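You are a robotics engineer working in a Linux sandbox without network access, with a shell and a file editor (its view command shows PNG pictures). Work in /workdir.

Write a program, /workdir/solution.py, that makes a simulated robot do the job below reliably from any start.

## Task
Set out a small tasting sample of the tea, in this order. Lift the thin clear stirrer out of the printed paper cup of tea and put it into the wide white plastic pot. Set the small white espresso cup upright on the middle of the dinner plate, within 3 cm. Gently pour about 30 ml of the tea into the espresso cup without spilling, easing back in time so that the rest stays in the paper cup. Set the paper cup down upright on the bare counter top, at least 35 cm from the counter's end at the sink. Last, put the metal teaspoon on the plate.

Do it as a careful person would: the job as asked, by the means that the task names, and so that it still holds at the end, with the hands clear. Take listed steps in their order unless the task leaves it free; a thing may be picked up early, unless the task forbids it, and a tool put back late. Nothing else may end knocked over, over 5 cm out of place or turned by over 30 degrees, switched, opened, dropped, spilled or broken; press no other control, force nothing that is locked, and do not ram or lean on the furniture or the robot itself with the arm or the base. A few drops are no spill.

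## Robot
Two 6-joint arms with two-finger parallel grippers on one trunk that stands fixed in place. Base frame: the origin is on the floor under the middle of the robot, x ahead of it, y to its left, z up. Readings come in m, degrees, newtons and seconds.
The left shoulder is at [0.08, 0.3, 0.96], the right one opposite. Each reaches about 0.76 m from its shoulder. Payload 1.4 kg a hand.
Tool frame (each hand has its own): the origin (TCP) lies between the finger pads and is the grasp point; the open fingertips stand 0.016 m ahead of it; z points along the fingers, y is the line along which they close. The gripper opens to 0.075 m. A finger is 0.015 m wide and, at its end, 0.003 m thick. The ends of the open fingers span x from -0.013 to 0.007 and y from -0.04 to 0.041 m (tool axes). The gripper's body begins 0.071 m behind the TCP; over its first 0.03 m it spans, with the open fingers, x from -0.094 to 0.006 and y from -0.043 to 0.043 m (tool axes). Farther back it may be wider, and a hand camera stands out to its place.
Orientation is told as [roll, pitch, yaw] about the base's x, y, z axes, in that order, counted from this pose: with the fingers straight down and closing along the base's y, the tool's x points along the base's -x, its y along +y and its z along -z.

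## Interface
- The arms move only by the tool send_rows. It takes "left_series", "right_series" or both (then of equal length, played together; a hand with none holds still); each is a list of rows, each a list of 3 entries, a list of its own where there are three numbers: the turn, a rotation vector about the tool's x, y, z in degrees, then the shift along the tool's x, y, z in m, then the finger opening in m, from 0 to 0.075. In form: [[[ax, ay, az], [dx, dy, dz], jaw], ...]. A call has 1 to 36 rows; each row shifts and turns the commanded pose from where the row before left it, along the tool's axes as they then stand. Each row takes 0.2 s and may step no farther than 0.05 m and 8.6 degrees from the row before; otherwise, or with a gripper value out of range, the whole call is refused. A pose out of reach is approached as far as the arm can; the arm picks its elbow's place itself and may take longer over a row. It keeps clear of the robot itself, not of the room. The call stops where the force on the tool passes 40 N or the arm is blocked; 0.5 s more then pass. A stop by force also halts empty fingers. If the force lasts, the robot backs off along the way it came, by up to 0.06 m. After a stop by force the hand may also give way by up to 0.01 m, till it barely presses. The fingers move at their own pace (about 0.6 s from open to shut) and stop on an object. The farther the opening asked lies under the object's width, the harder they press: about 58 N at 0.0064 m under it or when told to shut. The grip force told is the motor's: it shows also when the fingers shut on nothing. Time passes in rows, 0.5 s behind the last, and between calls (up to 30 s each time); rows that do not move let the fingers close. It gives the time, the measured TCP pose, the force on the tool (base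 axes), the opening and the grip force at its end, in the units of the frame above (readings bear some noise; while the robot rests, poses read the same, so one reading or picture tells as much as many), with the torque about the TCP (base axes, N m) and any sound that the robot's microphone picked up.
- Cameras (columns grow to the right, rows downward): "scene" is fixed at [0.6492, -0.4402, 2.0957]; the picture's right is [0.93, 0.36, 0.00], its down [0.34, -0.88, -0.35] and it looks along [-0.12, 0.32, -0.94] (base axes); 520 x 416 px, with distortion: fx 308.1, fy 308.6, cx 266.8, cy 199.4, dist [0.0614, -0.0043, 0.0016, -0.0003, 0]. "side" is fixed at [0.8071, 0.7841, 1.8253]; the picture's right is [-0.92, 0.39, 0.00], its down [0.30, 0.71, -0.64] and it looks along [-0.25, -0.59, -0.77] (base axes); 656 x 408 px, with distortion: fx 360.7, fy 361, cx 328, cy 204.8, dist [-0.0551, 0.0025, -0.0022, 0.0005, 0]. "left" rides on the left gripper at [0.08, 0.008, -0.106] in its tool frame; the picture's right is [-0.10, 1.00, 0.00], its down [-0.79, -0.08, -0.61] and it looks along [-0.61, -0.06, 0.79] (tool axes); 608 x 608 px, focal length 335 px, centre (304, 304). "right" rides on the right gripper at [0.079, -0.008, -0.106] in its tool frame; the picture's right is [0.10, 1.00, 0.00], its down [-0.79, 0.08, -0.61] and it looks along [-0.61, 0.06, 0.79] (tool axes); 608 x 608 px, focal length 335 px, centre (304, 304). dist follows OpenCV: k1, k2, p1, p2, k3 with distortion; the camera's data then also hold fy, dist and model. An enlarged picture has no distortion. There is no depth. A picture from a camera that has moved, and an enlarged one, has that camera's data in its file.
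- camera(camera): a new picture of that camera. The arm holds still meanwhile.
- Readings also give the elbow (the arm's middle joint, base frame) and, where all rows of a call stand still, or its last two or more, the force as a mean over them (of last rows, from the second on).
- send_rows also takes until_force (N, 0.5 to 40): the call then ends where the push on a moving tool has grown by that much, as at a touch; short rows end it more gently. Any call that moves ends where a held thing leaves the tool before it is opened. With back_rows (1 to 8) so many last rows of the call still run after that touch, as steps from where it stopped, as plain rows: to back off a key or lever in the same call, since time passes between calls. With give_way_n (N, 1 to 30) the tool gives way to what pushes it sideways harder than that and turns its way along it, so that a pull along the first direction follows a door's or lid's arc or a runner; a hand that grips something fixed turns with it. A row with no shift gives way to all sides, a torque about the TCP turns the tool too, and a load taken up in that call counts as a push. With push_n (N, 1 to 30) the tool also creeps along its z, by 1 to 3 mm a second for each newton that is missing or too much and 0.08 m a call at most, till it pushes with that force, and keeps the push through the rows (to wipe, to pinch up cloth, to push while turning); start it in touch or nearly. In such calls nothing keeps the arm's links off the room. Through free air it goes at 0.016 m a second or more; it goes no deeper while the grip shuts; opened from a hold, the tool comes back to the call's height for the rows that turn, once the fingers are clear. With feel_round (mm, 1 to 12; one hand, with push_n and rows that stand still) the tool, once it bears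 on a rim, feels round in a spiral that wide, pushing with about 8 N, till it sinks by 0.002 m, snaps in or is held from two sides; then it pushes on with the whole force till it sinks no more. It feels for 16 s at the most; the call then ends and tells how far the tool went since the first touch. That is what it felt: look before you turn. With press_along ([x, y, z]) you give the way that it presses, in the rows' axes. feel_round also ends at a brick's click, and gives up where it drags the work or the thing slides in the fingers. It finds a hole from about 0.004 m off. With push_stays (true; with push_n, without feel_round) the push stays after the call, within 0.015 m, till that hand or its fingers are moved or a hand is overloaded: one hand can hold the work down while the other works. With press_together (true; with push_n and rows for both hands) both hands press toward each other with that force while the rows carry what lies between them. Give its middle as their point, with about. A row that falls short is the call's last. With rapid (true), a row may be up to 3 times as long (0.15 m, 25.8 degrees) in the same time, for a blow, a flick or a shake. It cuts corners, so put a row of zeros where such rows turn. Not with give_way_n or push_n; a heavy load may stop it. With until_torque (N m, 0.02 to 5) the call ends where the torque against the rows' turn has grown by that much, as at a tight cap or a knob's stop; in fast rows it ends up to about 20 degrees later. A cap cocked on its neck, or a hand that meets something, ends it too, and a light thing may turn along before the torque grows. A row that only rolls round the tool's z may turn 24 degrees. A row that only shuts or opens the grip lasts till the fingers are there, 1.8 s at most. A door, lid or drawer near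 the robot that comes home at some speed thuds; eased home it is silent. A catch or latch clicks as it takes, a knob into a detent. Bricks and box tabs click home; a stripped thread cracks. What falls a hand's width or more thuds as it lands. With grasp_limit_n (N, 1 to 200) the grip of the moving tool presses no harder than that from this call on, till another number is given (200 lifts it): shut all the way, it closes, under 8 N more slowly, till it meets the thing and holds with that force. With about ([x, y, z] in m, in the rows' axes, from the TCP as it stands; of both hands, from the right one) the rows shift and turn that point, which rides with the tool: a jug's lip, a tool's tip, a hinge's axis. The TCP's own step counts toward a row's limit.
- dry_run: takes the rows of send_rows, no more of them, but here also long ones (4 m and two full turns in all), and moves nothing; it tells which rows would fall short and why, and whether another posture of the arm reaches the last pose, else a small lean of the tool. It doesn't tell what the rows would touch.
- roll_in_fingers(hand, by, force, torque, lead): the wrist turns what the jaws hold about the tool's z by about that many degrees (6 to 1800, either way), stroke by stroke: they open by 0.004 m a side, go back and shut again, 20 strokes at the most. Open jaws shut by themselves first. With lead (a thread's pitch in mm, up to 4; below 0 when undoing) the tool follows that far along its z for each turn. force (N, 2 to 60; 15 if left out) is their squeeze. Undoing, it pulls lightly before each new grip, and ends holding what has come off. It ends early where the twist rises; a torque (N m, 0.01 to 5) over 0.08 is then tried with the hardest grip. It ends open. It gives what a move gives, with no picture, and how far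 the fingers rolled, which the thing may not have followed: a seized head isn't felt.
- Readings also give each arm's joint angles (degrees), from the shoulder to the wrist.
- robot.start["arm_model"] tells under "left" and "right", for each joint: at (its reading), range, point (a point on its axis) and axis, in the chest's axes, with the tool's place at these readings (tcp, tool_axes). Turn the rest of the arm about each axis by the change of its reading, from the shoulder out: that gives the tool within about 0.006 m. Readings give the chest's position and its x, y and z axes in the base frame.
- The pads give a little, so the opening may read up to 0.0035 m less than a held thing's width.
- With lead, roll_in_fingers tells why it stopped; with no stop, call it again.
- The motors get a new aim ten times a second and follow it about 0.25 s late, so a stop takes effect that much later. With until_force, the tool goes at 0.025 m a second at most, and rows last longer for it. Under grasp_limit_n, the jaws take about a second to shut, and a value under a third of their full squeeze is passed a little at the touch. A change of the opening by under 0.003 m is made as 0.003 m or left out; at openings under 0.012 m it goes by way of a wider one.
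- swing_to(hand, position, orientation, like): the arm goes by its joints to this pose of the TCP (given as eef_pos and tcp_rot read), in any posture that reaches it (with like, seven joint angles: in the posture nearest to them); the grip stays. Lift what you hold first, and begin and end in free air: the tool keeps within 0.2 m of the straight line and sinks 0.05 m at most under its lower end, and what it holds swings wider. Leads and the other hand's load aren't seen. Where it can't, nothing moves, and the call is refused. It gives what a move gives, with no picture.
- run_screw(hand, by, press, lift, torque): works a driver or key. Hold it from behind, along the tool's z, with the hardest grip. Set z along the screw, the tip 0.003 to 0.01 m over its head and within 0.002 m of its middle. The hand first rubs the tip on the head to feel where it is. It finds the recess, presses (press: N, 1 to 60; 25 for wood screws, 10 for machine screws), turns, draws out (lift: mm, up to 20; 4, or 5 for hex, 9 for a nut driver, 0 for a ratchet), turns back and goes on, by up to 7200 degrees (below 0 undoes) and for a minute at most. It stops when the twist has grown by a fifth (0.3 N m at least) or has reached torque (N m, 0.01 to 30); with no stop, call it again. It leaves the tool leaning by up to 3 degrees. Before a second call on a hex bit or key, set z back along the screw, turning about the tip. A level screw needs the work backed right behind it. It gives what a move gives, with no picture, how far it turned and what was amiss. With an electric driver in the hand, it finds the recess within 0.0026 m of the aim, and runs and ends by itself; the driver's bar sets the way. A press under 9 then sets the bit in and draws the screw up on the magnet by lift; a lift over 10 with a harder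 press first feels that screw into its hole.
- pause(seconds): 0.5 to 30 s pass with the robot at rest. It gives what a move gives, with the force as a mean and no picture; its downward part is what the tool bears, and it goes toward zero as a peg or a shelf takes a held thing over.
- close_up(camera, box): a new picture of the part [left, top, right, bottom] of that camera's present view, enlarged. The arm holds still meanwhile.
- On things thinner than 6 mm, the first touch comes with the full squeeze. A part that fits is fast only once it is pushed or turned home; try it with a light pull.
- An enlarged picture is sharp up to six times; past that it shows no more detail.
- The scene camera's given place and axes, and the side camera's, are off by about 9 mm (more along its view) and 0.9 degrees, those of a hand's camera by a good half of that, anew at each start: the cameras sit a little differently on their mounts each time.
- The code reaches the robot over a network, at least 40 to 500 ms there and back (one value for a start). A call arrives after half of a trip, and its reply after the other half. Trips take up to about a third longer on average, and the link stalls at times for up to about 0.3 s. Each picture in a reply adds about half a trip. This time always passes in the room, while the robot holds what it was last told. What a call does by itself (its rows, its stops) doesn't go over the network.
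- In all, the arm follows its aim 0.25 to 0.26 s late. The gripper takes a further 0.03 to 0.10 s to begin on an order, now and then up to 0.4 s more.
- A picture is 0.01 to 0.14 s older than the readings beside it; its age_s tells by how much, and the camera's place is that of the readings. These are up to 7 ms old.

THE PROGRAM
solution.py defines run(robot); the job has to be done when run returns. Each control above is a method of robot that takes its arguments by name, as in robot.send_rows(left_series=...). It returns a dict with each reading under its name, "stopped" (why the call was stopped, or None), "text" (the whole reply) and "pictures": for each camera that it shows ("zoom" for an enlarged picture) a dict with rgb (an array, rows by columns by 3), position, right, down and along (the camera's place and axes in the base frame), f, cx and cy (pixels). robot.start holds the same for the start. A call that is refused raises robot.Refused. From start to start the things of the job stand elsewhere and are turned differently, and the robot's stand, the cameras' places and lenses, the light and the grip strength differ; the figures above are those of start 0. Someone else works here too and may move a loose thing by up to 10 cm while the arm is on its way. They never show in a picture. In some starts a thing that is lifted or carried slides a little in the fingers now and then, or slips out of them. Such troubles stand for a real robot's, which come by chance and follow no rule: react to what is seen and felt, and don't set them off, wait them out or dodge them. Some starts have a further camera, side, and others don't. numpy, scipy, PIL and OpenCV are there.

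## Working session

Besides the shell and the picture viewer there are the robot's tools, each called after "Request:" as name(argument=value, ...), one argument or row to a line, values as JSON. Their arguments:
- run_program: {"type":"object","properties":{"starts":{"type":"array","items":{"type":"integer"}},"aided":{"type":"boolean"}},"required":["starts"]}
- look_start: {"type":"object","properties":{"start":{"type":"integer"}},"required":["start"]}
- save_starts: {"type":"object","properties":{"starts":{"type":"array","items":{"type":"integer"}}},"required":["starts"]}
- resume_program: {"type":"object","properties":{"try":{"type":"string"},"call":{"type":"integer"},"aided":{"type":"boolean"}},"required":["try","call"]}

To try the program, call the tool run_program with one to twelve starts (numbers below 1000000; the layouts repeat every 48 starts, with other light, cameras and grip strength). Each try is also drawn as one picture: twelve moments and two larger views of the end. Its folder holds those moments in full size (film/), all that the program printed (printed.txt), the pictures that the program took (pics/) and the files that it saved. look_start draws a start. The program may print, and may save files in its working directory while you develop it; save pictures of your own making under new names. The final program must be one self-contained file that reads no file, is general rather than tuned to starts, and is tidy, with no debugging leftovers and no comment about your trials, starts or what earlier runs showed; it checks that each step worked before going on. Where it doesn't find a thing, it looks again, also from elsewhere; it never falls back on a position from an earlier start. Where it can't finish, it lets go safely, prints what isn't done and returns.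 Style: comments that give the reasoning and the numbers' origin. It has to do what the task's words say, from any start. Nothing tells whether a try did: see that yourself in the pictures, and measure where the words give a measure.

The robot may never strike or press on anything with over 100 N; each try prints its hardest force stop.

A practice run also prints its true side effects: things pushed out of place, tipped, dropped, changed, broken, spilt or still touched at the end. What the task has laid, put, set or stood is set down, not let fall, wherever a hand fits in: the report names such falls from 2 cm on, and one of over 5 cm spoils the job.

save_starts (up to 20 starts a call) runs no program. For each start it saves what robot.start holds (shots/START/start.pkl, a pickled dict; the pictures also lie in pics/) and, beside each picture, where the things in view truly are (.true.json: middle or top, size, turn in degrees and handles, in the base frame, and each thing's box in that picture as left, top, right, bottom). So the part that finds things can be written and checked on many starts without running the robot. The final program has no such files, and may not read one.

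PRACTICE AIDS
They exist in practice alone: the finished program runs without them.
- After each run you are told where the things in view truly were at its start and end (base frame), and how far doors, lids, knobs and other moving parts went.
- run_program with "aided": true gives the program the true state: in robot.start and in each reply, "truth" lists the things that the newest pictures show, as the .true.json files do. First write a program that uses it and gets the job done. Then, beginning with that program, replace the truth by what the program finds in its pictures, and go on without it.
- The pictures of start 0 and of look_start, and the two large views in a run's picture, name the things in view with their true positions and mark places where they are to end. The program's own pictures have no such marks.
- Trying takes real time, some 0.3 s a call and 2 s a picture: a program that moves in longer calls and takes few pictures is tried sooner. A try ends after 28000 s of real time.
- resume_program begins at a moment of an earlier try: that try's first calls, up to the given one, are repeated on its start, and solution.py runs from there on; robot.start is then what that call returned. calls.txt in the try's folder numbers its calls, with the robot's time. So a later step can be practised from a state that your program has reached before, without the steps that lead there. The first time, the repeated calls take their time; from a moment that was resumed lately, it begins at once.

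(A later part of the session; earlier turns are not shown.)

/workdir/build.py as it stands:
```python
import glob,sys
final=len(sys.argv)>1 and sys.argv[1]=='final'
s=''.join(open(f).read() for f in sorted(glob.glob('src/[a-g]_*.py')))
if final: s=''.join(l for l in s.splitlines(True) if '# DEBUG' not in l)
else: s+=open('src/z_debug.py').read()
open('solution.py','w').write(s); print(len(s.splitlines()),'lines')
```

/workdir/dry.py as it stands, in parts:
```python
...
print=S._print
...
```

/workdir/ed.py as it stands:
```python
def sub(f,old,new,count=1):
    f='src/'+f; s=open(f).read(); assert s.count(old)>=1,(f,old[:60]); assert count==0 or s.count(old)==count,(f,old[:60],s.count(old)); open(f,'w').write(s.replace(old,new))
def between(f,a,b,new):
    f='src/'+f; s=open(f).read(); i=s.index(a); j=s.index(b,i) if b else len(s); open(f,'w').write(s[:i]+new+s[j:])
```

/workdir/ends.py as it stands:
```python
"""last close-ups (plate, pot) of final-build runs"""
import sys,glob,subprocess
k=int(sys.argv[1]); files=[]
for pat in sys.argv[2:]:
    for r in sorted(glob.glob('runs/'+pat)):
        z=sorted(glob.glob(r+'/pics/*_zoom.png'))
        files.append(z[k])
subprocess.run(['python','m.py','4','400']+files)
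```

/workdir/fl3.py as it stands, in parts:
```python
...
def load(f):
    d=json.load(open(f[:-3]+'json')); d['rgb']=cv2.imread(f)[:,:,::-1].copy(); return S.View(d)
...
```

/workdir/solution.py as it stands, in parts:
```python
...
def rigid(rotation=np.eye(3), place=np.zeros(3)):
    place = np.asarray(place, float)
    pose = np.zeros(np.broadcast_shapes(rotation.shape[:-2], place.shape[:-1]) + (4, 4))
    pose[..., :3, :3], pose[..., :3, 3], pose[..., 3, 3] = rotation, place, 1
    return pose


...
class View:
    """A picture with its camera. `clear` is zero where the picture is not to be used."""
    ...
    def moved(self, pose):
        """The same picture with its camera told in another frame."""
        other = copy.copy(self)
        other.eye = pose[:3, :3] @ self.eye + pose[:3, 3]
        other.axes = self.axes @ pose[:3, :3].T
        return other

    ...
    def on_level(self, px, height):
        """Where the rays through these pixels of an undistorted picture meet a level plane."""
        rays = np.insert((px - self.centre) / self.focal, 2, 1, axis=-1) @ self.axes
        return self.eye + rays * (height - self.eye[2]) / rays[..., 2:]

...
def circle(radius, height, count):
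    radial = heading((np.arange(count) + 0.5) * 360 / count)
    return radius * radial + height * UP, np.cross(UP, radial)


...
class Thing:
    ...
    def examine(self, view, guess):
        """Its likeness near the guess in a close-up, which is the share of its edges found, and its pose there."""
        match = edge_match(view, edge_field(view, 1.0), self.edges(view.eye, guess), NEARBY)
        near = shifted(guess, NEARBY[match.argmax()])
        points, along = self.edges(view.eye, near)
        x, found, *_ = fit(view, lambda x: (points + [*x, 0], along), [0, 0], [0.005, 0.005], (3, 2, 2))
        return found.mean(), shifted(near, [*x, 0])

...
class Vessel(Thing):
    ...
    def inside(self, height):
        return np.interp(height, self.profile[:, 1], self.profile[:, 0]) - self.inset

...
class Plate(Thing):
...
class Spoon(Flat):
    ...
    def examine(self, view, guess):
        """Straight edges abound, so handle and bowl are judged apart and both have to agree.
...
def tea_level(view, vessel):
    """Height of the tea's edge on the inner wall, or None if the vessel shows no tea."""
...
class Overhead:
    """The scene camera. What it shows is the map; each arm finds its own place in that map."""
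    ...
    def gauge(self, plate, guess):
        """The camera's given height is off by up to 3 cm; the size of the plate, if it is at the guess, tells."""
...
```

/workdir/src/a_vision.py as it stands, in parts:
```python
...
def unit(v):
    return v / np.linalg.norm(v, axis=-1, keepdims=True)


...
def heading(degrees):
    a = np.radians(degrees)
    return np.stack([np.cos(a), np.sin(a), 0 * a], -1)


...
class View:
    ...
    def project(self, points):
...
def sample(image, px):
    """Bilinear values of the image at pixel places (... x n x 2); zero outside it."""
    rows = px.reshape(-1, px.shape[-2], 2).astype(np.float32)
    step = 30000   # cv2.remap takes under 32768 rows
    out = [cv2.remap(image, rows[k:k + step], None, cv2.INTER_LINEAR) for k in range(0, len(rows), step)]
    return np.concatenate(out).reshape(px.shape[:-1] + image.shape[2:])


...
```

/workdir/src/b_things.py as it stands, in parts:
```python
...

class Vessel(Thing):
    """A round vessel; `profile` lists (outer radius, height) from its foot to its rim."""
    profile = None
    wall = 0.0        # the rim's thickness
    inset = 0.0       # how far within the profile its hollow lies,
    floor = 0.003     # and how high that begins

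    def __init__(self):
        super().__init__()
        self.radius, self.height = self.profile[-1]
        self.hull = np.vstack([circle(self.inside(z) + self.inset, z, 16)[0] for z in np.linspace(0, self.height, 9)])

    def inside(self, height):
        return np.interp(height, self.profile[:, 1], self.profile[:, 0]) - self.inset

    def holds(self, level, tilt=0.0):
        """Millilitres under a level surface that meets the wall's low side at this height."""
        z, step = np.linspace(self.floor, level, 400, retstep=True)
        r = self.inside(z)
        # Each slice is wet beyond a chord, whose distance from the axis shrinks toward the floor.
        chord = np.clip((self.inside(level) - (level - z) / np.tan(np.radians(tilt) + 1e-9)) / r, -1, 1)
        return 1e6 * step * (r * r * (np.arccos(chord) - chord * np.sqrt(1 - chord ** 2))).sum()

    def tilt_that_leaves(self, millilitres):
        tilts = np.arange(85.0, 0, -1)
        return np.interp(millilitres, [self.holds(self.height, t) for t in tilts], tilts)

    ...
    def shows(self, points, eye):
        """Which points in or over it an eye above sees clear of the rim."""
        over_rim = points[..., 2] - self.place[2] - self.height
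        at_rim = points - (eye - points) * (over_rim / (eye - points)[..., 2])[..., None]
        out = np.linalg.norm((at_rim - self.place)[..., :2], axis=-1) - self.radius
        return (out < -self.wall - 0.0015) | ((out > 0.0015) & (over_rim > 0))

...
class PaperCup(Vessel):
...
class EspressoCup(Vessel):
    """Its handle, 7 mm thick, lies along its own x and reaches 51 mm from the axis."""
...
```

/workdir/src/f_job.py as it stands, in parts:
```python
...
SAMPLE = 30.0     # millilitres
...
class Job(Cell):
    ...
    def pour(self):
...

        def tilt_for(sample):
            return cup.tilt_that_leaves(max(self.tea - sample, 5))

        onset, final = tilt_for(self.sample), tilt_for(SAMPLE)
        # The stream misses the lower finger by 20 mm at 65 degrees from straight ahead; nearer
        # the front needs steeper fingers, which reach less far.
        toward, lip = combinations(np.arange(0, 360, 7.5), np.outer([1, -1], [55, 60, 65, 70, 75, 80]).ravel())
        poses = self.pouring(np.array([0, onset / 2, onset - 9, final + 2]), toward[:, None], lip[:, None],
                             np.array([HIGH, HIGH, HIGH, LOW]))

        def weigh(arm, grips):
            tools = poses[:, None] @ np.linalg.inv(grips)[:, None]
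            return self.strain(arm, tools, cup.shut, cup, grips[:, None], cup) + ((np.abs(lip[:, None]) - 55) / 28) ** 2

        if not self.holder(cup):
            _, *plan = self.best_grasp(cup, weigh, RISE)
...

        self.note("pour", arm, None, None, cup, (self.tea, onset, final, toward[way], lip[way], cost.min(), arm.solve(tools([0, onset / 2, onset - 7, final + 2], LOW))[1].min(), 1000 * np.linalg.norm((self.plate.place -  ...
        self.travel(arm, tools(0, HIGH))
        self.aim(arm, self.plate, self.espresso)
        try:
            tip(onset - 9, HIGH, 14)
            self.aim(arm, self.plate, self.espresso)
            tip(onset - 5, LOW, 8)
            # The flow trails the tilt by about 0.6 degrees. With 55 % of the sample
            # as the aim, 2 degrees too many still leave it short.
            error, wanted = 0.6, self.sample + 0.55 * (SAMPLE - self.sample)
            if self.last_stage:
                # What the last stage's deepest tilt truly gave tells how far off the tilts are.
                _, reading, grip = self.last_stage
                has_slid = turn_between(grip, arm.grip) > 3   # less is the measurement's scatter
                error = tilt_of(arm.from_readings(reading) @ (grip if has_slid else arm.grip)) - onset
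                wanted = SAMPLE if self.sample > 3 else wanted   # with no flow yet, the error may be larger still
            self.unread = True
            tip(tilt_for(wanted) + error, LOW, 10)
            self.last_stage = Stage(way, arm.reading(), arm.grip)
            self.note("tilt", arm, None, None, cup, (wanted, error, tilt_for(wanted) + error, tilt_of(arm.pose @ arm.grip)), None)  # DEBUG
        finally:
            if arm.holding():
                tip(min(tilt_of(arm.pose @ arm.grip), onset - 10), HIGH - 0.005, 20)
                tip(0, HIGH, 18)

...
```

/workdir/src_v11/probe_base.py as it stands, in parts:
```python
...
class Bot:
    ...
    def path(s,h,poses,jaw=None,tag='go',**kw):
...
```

View /workdir/pics/m.jpg

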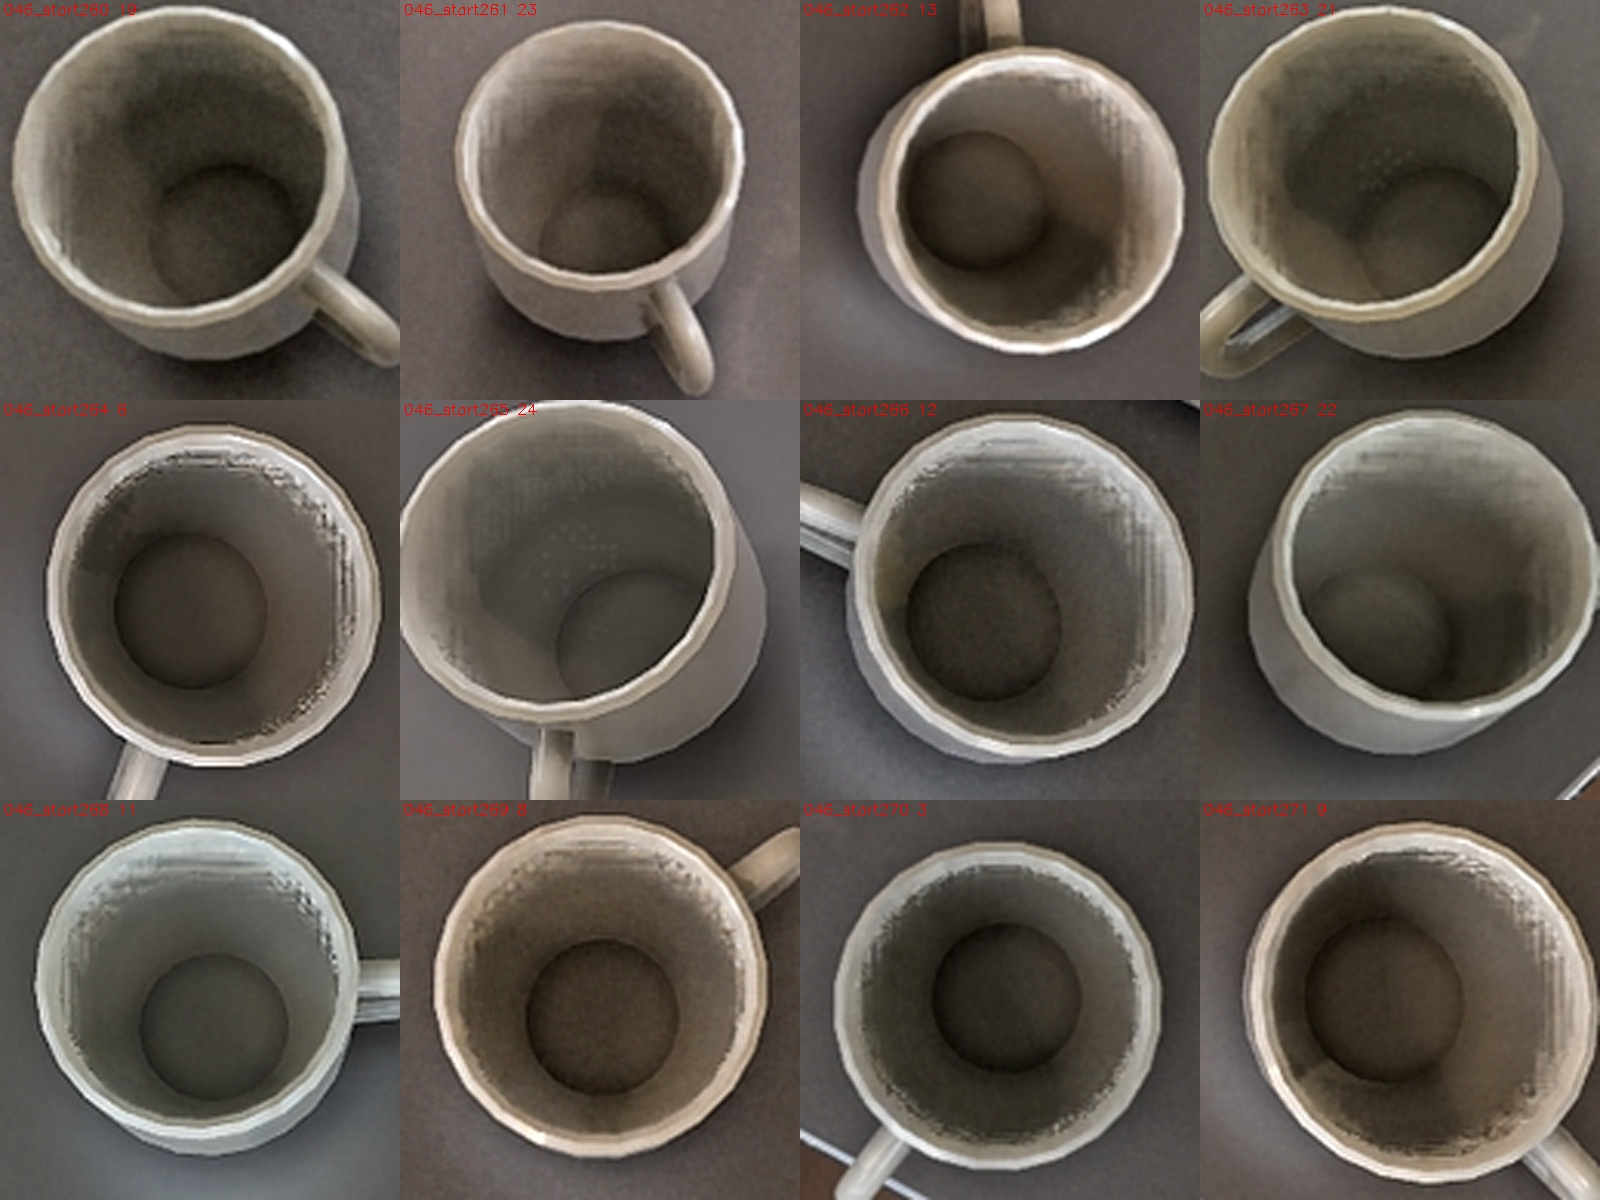

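```bash
cd /workdir; python fl3.py '0[34][3-6]_*'; cat > fl4.py <<'E'
import pickle,numpy as np,cv2,solution as S
keep=pickle.load(open('esp.pkl','rb')); print(len(keep))
zs=np.arange(0,.0141,.0005); rs=np.arange(.012,.0181,.00025); tot=0
out=S.heading(np.arange(0,360,3.))
for f,v,pose in keep:
    t=S.EspressoCup(); t.pose=pose
    # rim centre from the outer rim only
    sc=np.zeros((len(zs),len(rs)))
    for i,z in enumerate(zs):
        for j,r in enumerate(rs):
            p=t.place+r*out+z*S.UP; sh=t.shows(p,v.eye)
            a,b=(S.sample(v.lab,v.project(p+d*out))[:,0] for d in (-.0005,.0005))
            sc[i,j]=((b-a)*sh).sum()/(sh.sum()+5)
    ang=np.degrees(np.arccos(S.unit(v.eye-t.place)[2])); i,j=np.unravel_index(sc.argmax(),sc.shape)
    if ang>10: tot=tot+sc/sc.max(); print(f[5:17],'%.0f'%ang,zs[i],round(rs[j],5),round(sc.max(),2))
i,j=np.unravel_index(tot.argmax(),tot.shape); print('all',zs[i],rs[j])
E
python fl4.py
```

```text
12
046_start260 19 0.008 0.01475 2.98
046_start261 23 0.0085 0.015 1.65
046_start262 13 0.007 0.0155 3.23
046_start263 21 0.0105 0.01475 1.9
046_start265 24 0.006500000000000001 0.0155 2.67
046_start266 12 0.007 0.015 3.81
046_start267 22 0.01 0.0175 1.25
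046_start268 11 0.0 0.016 3.13
all 0.0075 0.015250000000000003Traceback (most recent call last):
  File "/workdir/fl3.py", line 7, in <module>
    eye=np.array(json.load(open(r+'/pics/000_scene.json'))['position']); corr=None; n=0
                           ~~~~^^^^^^^^^^^^^^^^^^^^^^^^^^
FileNotFoundError: [Errno 2] No such file or directory: 'runs/033_start35/pics/000_scene.json'
```

```bash
cd /workdir; cat > fl5.py <<'E'
"""joint fit of radius and height of the tea's edge in the espresso cup"""
import sys,glob,json,re,os,numpy as np,cv2
import solution as S
def load(f):
    d=json.load(open(f[:-3]+'json')); d['rgb']=cv2.imread(f)[:,:,::-1].copy(); return S.View(d)
out=S.heading(np.arange(0,360,3.)); res=[]
for r in sorted(sum((glob.glob('runs/'+p) for p in sys.argv[1:]),[])):
    if not os.path.exists(r+'/pics/000_scene.json'): continue
    eye=np.array(json.load(open(r+'/pics/000_scene.json'))['position']); corr=None; last=None
    for f in sorted(glob.glob(r+'/pics/*_zoom.png')):
        d=json.load(open(f[:-3]+'json'))
        if np.linalg.norm(np.array(d['position'])-eye)>.01: continue
        if corr is not None and d['f']<1700: continue
        v=load(f); mid=v.on_level(v.size/2-.5,S.COUNTER+.03)
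        if corr is None:
            o=S.Overhead.__new__(S.Overhead); o.correction=None; o.close_up=lambda *a:v
            o.gauge(S.Plate(),S.rigid(place=[*mid[:2],S.COUNTER])); corr=o.correction
            continue
        v=v.moved(corr); mid=v.on_level(v.size/2-.5,S.COUNTER+.035)
        t=S.EspressoCup(); s,t.pose=t.examine(v,S.rigid(place=[*mid[:2],S.COUNTER+.005]))
        l=s>.6 and S.tea_level(v,t)
        if not l or last and abs(l-last)<.001: continue
        last=l; ang=np.degrees(np.arccos(S.unit(v.eye-t.place)[2]))
        if ang<11: continue
        zs=l+np.arange(-.006,.0061,.0003); rs=t.inside(l)+np.arange(-.003,.003,.0001); sc=np.zeros((len(zs),len(rs)))
        for i,z in enumerate(zs):
            p=t.place+rs[:,None,None]*out+z*S.UP; sh=t.shows(p,v.eye)
            a,b=(S.sample(v.lab,v.project(p+d*out))[...,0] for d in (-.0005,.0005))
            sc[i]=((b-a)*sh).sum(1)/(sh.sum(1)+5)
        i,j=np.unravel_index(sc.argmax(),sc.shape); res.append((zs[i],rs[j],l,ang,f[5:17]))
for x in sorted(res): print('z %.4f r %.4f model r %.4f (read %.4f) ang %.0f %s'%(x[0],x[1],t.inside(x[0]),*x[2:]))
E
python fl5.py '04[56]_*' '03[56]_*' '03[12]_*'
```

```text
z 0.0134 r 0.0188 model r 0.0204 (read 0.0110) ang 11 036_start235
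z 0.0142 r 0.0207 model r 0.0208 (read 0.0142) ang 18 035_start221
z 0.0147 r 0.0241 model r 0.0210 (read 0.0180) ang 25 046_start268
z 0.0154 r 0.0217 model r 0.0214 (read 0.0160) ang 17 046_start264
z 0.0155 r 0.0216 model r 0.0214 (read 0.0158) ang 11 036_start191
z 0.0155 r 0.0198 model r 0.0214 (read 0.0134) ang 18 046_start271
z 0.0156 r 0.0216 model r 0.0215 (read 0.0156) ang 22 046_start261
z 0.0158 r 0.0211 model r 0.0216 (read 0.0152) ang 24 036_start189
z 0.0159 r 0.0218 model r 0.0216 (read 0.0162) ang 13 045_start259
z 0.0166 r 0.0216 model r 0.0220 (read 0.0160) ang 18 046_start262
z 0.0168 r 0.0216 model r 0.0221 (read 0.0162) ang 22 036_start234
z 0.0169 r 0.0210 model r 0.0221 (read 0.0154) ang 18 036_start215
z 0.0173 r 0.0209 model r 0.0223 (read 0.0152) ang 16 036_start192
z 0.0175 r 0.0232 model r 0.0224 (read 0.0184) ang 19 046_start266
z 0.0178 r 0.0229 model r 0.0226 (read 0.0184) ang 16 036_start211
z 0.0178 r 0.0230 model r 0.0226 (read 0.0184) ang 18 046_start269
z 0.0179 r 0.0226 model r 0.0226 (read 0.0176) ang 16 046_start260
z 0.0180 r 0.0215 model r 0.0227 (read 0.0168) ang 31 036_start227
z 0.0181 r 0.0231 model r 0.0227 (read 0.0184) ang 24 035_start188
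z 0.0193 r 0.0232 model r 0.0233 (read 0.0190) ang 14 046_start265
z 0.0205 r 0.0224 model r 0.0239 (read 0.0190) ang 25 046_start267
z 0.0218 r 0.0243 model r 0.0240 (read 0.0224) ang 22 046_start261
z 0.0224 r 0.0241 model r 0.0241 (read 0.0224) ang 24 036_start189
z 0.0239 r 0.0246 model r 0.0242 (read 0.0254) ang 17 046_start264
z 0.0240 r 0.0241 model r 0.0242 (read 0.0234) ang 18 046_start271
z 0.0245 r 0.0244 model r 0.0242 (read 0.0248) ang 24 036_start189
z 0.0246 r 0.0247 model r 0.0243 (read 0.0264) ang 13 045_start259
z 0.0248 r 0.0248 model r 0.0243 (read 0.0260) ang 22 046_start261
z 0.0250 r 0.0246 model r 0.0243 (read 0.0262) ang 13 045_start259
z 0.0252 r 0.0247 model r 0.0243 (read 0.0264) ang 18 046_start271
z 0.0254 r 0.0246 model r 0.0243 (read 0.0260) ang 18 035_start221
z 0.0255 r 0.0245 model r 0.0243 (read 0.0264) ang 11 036_start191
z 0.0255 r 0.0246 model r 0.0243 (read 0.0264) ang 16 046_start260
z 0.0257 r 0.0246 model r 0.0244 (read 0.0266) ang 16 036_start211
z 0.0258 r 0.0240 model r 0.0244 (read 0.0252) ang 25 046_start267
z 0.0258 r 0.0240 model r 0.0244 (read 0.0252) ang 31 036_start227
z 0.0258 r 0.0245 model r 0.0244 (read 0.0264) ang 16 036_start192
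z 0.0262 r 0.0248 model r 0.0244 (read 0.0274) ang 11 036_start235
z 0.0262 r 0.0250 model r 0.0244 (read 0.0280) ang 18 046_start269
z 0.0263 r 0.0252 model r 0.0244 (read 0.0278) ang 25 046_start268
z 0.0264 r 0.0259 model r 0.0244 (read 0.0306) ang 13 045_start259
z 0.0267 r 0.0243 model r 0.0244 (read 0.0264) ang 18 036_start215
z 0.0267 r 0.0246 model r 0.0244 (read 0.0270) ang 19 046_start266
z 0.0269 r 0.0242 model r 0.0245 (read 0.0266) ang 24 035_start188
z 0.0269 r 0.0245 model r 0.0245 (read 0.0272) ang 18 046_start262
z 0.0282 r 0.0247 model r 0.0246 (read 0.0288) ang 22 036_start234
z 0.0282 r 0.0242 model r 0.0246 (read 0.0270) ang 14 046_start265
```

```bash
cd /workdir; grep -n "inset\|\.floor\|inside(" src/[a-gz]_*.py dry.py fake.py | cut -c1-170; cat dry.py | head -80
```

```text
src/b_things.py:75:    inset = 0.0       # how far within the profile its hollow lies,
src/b_things.py:81:        self.hull = np.vstack([circle(self.inside(z) + self.inset, z, 16)[0] for z in np.linspace(0, self.height, 9)])
src/b_things.py:83:    def inside(self, height):
src/b_things.py:84:        return np.interp(height, self.profile[:, 1], self.profile[:, 0]) - self.inset
src/b_things.py:88:        z, step = np.linspace(self.floor, level, 400, retstep=True)
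src/b_things.py:89:        r = self.inside(z)
src/b_things.py:91:        chord = np.clip((self.inside(level) - (level - z) / np.tan(np.radians(tilt) + 1e-9)) / r, -1, 1)
src/b_things.py:149:    name, profile, wall, inset = "plastic pot", np.array([(0.036, 0), (0.0452, 0.0615)]), 0.0025, 0.0025
src/b_things.py:153:    name, profile, wall, inset = "paper cup", np.array([(0.0234, 0), (0.0348, 0.0884)]), 0.0008, 0.0022
src/b_things.py:169:    name, wall, inset = "espresso cup", 0.0034, 0.0039
src/b_things.py:201:        return COUNTER + np.interp(out, [0.072, 0.088, 0.12, 0.125], [self.floor, 0.017, 0.023, 0])
src/d_survey.py:93:    levels = np.arange(vessel.floor + 0.001, vessel.height - 0.008, 0.0002)[:, None, None]
src/d_survey.py:95:    edge = vessel.place + vessel.inside(levels) * out + levels * UP
src/d_survey.py:111:        foot = vessel.place + 0.006 * UP - (back * (vessel.inside(0.006) - 0.003))[:, None] * heading(lean + askew)
src/d_survey.py:112:        axis = unit(vessel.place + vessel.height * UP + (vessel.inside(vessel.height) - 0.003) * heading(lean) - foot)
src/f_job.py:120:            self.note("level", None, seen.view, level and placed(circle(seen.inside(level), level, 60), rigid(place=seen.place)), seen, (level or 0, leve
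src/f_job.py:299:        foot = self.pot.place + (self.pot.floor + 0.004) * UP - 0.018 * heading(lean)
src/f_job.py:319:        poses = rigid(about(2, angle), self.plate.place + self.plate.floor * UP + short[:, None] * unit(to_arm))
src/f_job.py:336:        height, past = low + waiting * (RISE + cup.height - self.plate.floor - low), PAST - (PAST + 0.054) * waiting
"""dry run of the job's planning on a kinematic fake, with the truth in place of the pictures"""
import sys, time, traceback, numpy as np, importlib
import tools, fake
import solution as S
from solution import *
S.print=lambda *a: S.out(*a)
def dry(start, verbose=False):
    S.LINES.clear(); S.LOG.clear()
    T=tools.truth(start); rb=fake.Fake(start); job=S.Job(rb)
    def pos(n): t=T[n]; return np.array(t.get('centre',t.get('top')))
    cup=pos('paper cup'); 
    ey=T['espresso cup']['yaw']
    job.plate.pose=rigid(place=[*pos('dinner plate')[:2],.85]); job.pot.pose=rigid(place=[*pos('plastic pot')[:2],.85]); job.cup.pose=rigid(place=[*cup[:2],.85])
    job.espresso.pose=rigid(about(2,ey),[*(pos('espresso cup')-.01*heading(ey))[:2],.85])
    if 'teaspoon' in T: job.spoon.pose=rigid(about(2,T['teaspoon']['yaw']),[*pos('teaspoon')[:2],.85])
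    else: return 'nospoon'
    job.stirrer.pose=rigid(about(2,-38.)@about(1,28.),job.cup.place+[0,0,.005]-.02*heading(-38.)); job.stirrer.vessel=job.cup
    for t in job.standing(): t.seen=True
    job.tea=75.
    chart=job.overhead.chart(); job.front,job.end=counter_edges(chart,job.plate)
    room=bare_room(chart,job.front,job.end); job.bare=np.dstack([chart.ground[...,:2],room])[::8,::8].reshape(-1,3)
    job.locate=lambda *a,**k:None
    end=job.end; job.end=-9.
    job.aim=lambda *a,**k:None
    def find():
        if np.linalg.norm((job.stirrer.place-job.pot.place)[:2])<.04: job.stirrer.vessel=job.pot
    def survey():
        loaded=next((a for a in job.arms if a.load is not None),None)
        for a in job.arms:
            if a is not loaded: job.rest(a)
        if loaded is None: find()
        else: job.step_aside(loaded,job.pot if loaded.load is job.stirrer else job.plate)
        if job.unread: job.sample,job.unread=job.contents(job.espresso),False
    job.survey=survey
    def contents(v):
        job.look_into(v)
        return 70. if v is job.cup else 17. if job.sample==0 else 30.
    job.contents=contents
    def cal(arm):
        if arm.calibrated: return
        middle=np.mean([t.place for t in job.landmarks()],axis=0); arm.jaw=OPEN
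        job.travel(arm,arm.facing(arm.azimuth_of(middle),.36,COUNTER+.25,48)); arm.calibrated=True
    job.calibrate=cal
    def first():
        for a in job.arms: job.rest(a)
        job.end=end; [job.calibrate(job.nearest_arm(t)) for t in job.landmarks()]
    job.first_survey=first
    for a in job.arms:
        a.sight=lambda *x:Sighting(False,{}); a.picture=lambda:job.overhead.lens
        a.holding=lambda a=a:a.load is not None
        a.touch_down=lambda goal,a=a:a.slide(goal,.04)
    def soft(h,p,R):
        a=job.arms[h=='left']; c=a.inverse(rigid(R,p))[0]; q=a.inverse(a.reading())[0]
        T=a.forward(c-np.clip(c-q,*LEAD)); return T[:3,3],T[:3,:3]
    rb.soft=soft
    t0=time.time(); res='ok'
    try: job.work()
    except Exception as e: res=traceback.format_exc() if not isinstance(e,Trouble) else str(e)
    info=[l.strip() for l in S.LINES if l.startswith(('  plan','While','  pour')) or 'lookout' in l or ' pour ' in l]
    if verbose: print('\n'.join(S.LINES))
    return '%s | sim %.0f s, %d calls, cpu %.0f s\n     '%(res,rb.r['time_s'],rb.calls,time.time()-t0)+'\n     '.join(info)
print=S._print
if __name__=='__main__':
    ss=[int(a) for a in sys.argv[1:]]
    for s in ss or [s for s in tools.starts() if s<48]: print(s,dry(s,len(ss)==1),flush=True)
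```

```bash
cd /workdir; python - <<'E'
from ed import *
between('b_things.py','class Vessel(Thing):','    def holds(self','''class Vessel(Thing):
    """A round vessel. `profile` lists (radius, height) from its foot to its rim, `hollow` the same inside it."""
    profile = hollow = None
    wall = 0.0   # the rim's thickness

    def __init__(self):
        super().__init__()
        self.radius, self.height = self.profile[-1]
        self.floor = self.hollow[0, 1]
        self.hull = np.vstack([circle(np.interp(z, self.profile[:, 1], self.profile[:, 0]), z, 16)[0]
                               for z in np.linspace(0, self.height, 9)])

    def inside(self, height):
        return np.interp(height, self.hollow[:, 1], self.hollow[:, 0])

''')
sub('b_things.py','''    name, profile, wall, inset = "plastic pot", np.array([(0.036, 0), (0.0452, 0.0615)]), 0.0025, 0.0025
''','''    name, wall = "plastic pot", 0.0025
    profile = np.array([(0.036, 0), (0.0452, 0.0615)])
    hollow = np.array([(0.0339, 0.003), (0.0427, 0.0615)])
''')
sub('b_things.py','''    name, profile, wall, inset = "paper cup", np.array([(0.0234, 0), (0.0348, 0.0884)]), 0.0008, 0.0022
    give = 0.0097
''','''    name, wall, give = "paper cup", 0.0008, 0.0097
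    profile = np.array([(0.0234, 0), (0.0348, 0.0884)])
    hollow = np.array([(0.0216, 0.003), (0.0326, 0.0884)])
''')
sub('b_things.py','''    name, wall, inset = "espresso cup", 0.0034, 0.0039
    profile = np.array([(0.0176, 0), (0.0278, 0.0204), (0.0308, 0.0556)])
''','''    name, wall = "espresso cup", 0.0034
    profile = np.array([(0.0176, 0), (0.0278, 0.0204), (0.0308, 0.0556)])
    hollow = np.array([(0.0152, 0.0075), (0.0238, 0.0193), (0.027, 0.0556)])
''')
sub('f_job.py','np.array([0, onset / 2, onset - 9, final + 2]), toward','np.array([0, onset / 2, onset - 9, final + 3.5]), toward')
sub('f_job.py','''            # The flow trails the tilt by about 0.6 degrees. With 55 % of the sample
            # as the aim, 2 degrees too many still leave it short.
            error, wanted = 0.6, self.sample + 0.55 * (SAMPLE - self.sample)
''','''            # In so brief a tilt the flow trails it by about 2.2 degrees. With 55 % of the
            # sample as the aim, 3 degrees too many still leave it short.
            error, wanted = 2.2, self.sample + 0.55 * (SAMPLE - self.sample)
''')
sub('f_job.py','''                wanted = SAMPLE if self.sample > 3 else wanted   # with no flow yet, the error may be larger still
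''','''                if self.sample > 3:         # with no flow yet, the error may be larger still
                    wanted = SAMPLE - 1.5   # passing the last angle once more yields that much on top
''')
E
python build.py && python - <<'E'
import solution as S
e=S.EspressoCup(); p=S.PaperCup()
for l in (.0085,.012,.016,.0252,.028,.0297): print(l, round(e.holds(l),1))
print(p.holds(.0418),p.holds(.0306),p.holds(.0256), p.tilt_that_leaves(71),p.tilt_that_leaves(41))
E
cp dryB.txt dryB_old.txt; (python dry.py $(seq 0 23 | grep -vx 2) > dry1.txt 2>&1 & python dry.py $(seq 24 47 | grep -vx 46) > dry2.txt 2>&1; wait); grep -E "^[0-9]+ " dry1.txt dry2.txt | grep -v " ok " ; grep -h " pour \[" dry1.txt dry2.txt | tr -d '[]' | awk '{print $8,$9,$10}' | sort -n | tail -14
```

```text
2074 lines
0.0085 0.8
0.012 4.0
0.016 9.0
0.0252 25.0
0.028 30.3
0.0297 33.5
71.00717275168769 47.459881311443844 37.778685506513916 57.36252584933003 65.47212820164769
1.1 17.25 686.49
1.11 16.7 681.63
1.12 16.2 687.1
1.14 15.73 687.1
1.24 20.29 695.92
1.25 20.22 695.92
1.26 16.47 696.71
1.28 16.47 696.71
1.33 13.77 712.03
1.36 13.77 712.03
1.6 16.11 720.02
1.62 15.68 720.02
1.67 14.19 717.6
1.69 13.68 717.6
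```

```bash
cd /workdir; grep -hE "^[0-9]+ " dry1.txt dry2.txt | grep -c " ok "
python build.py
```

```text
46
2074 lines
```

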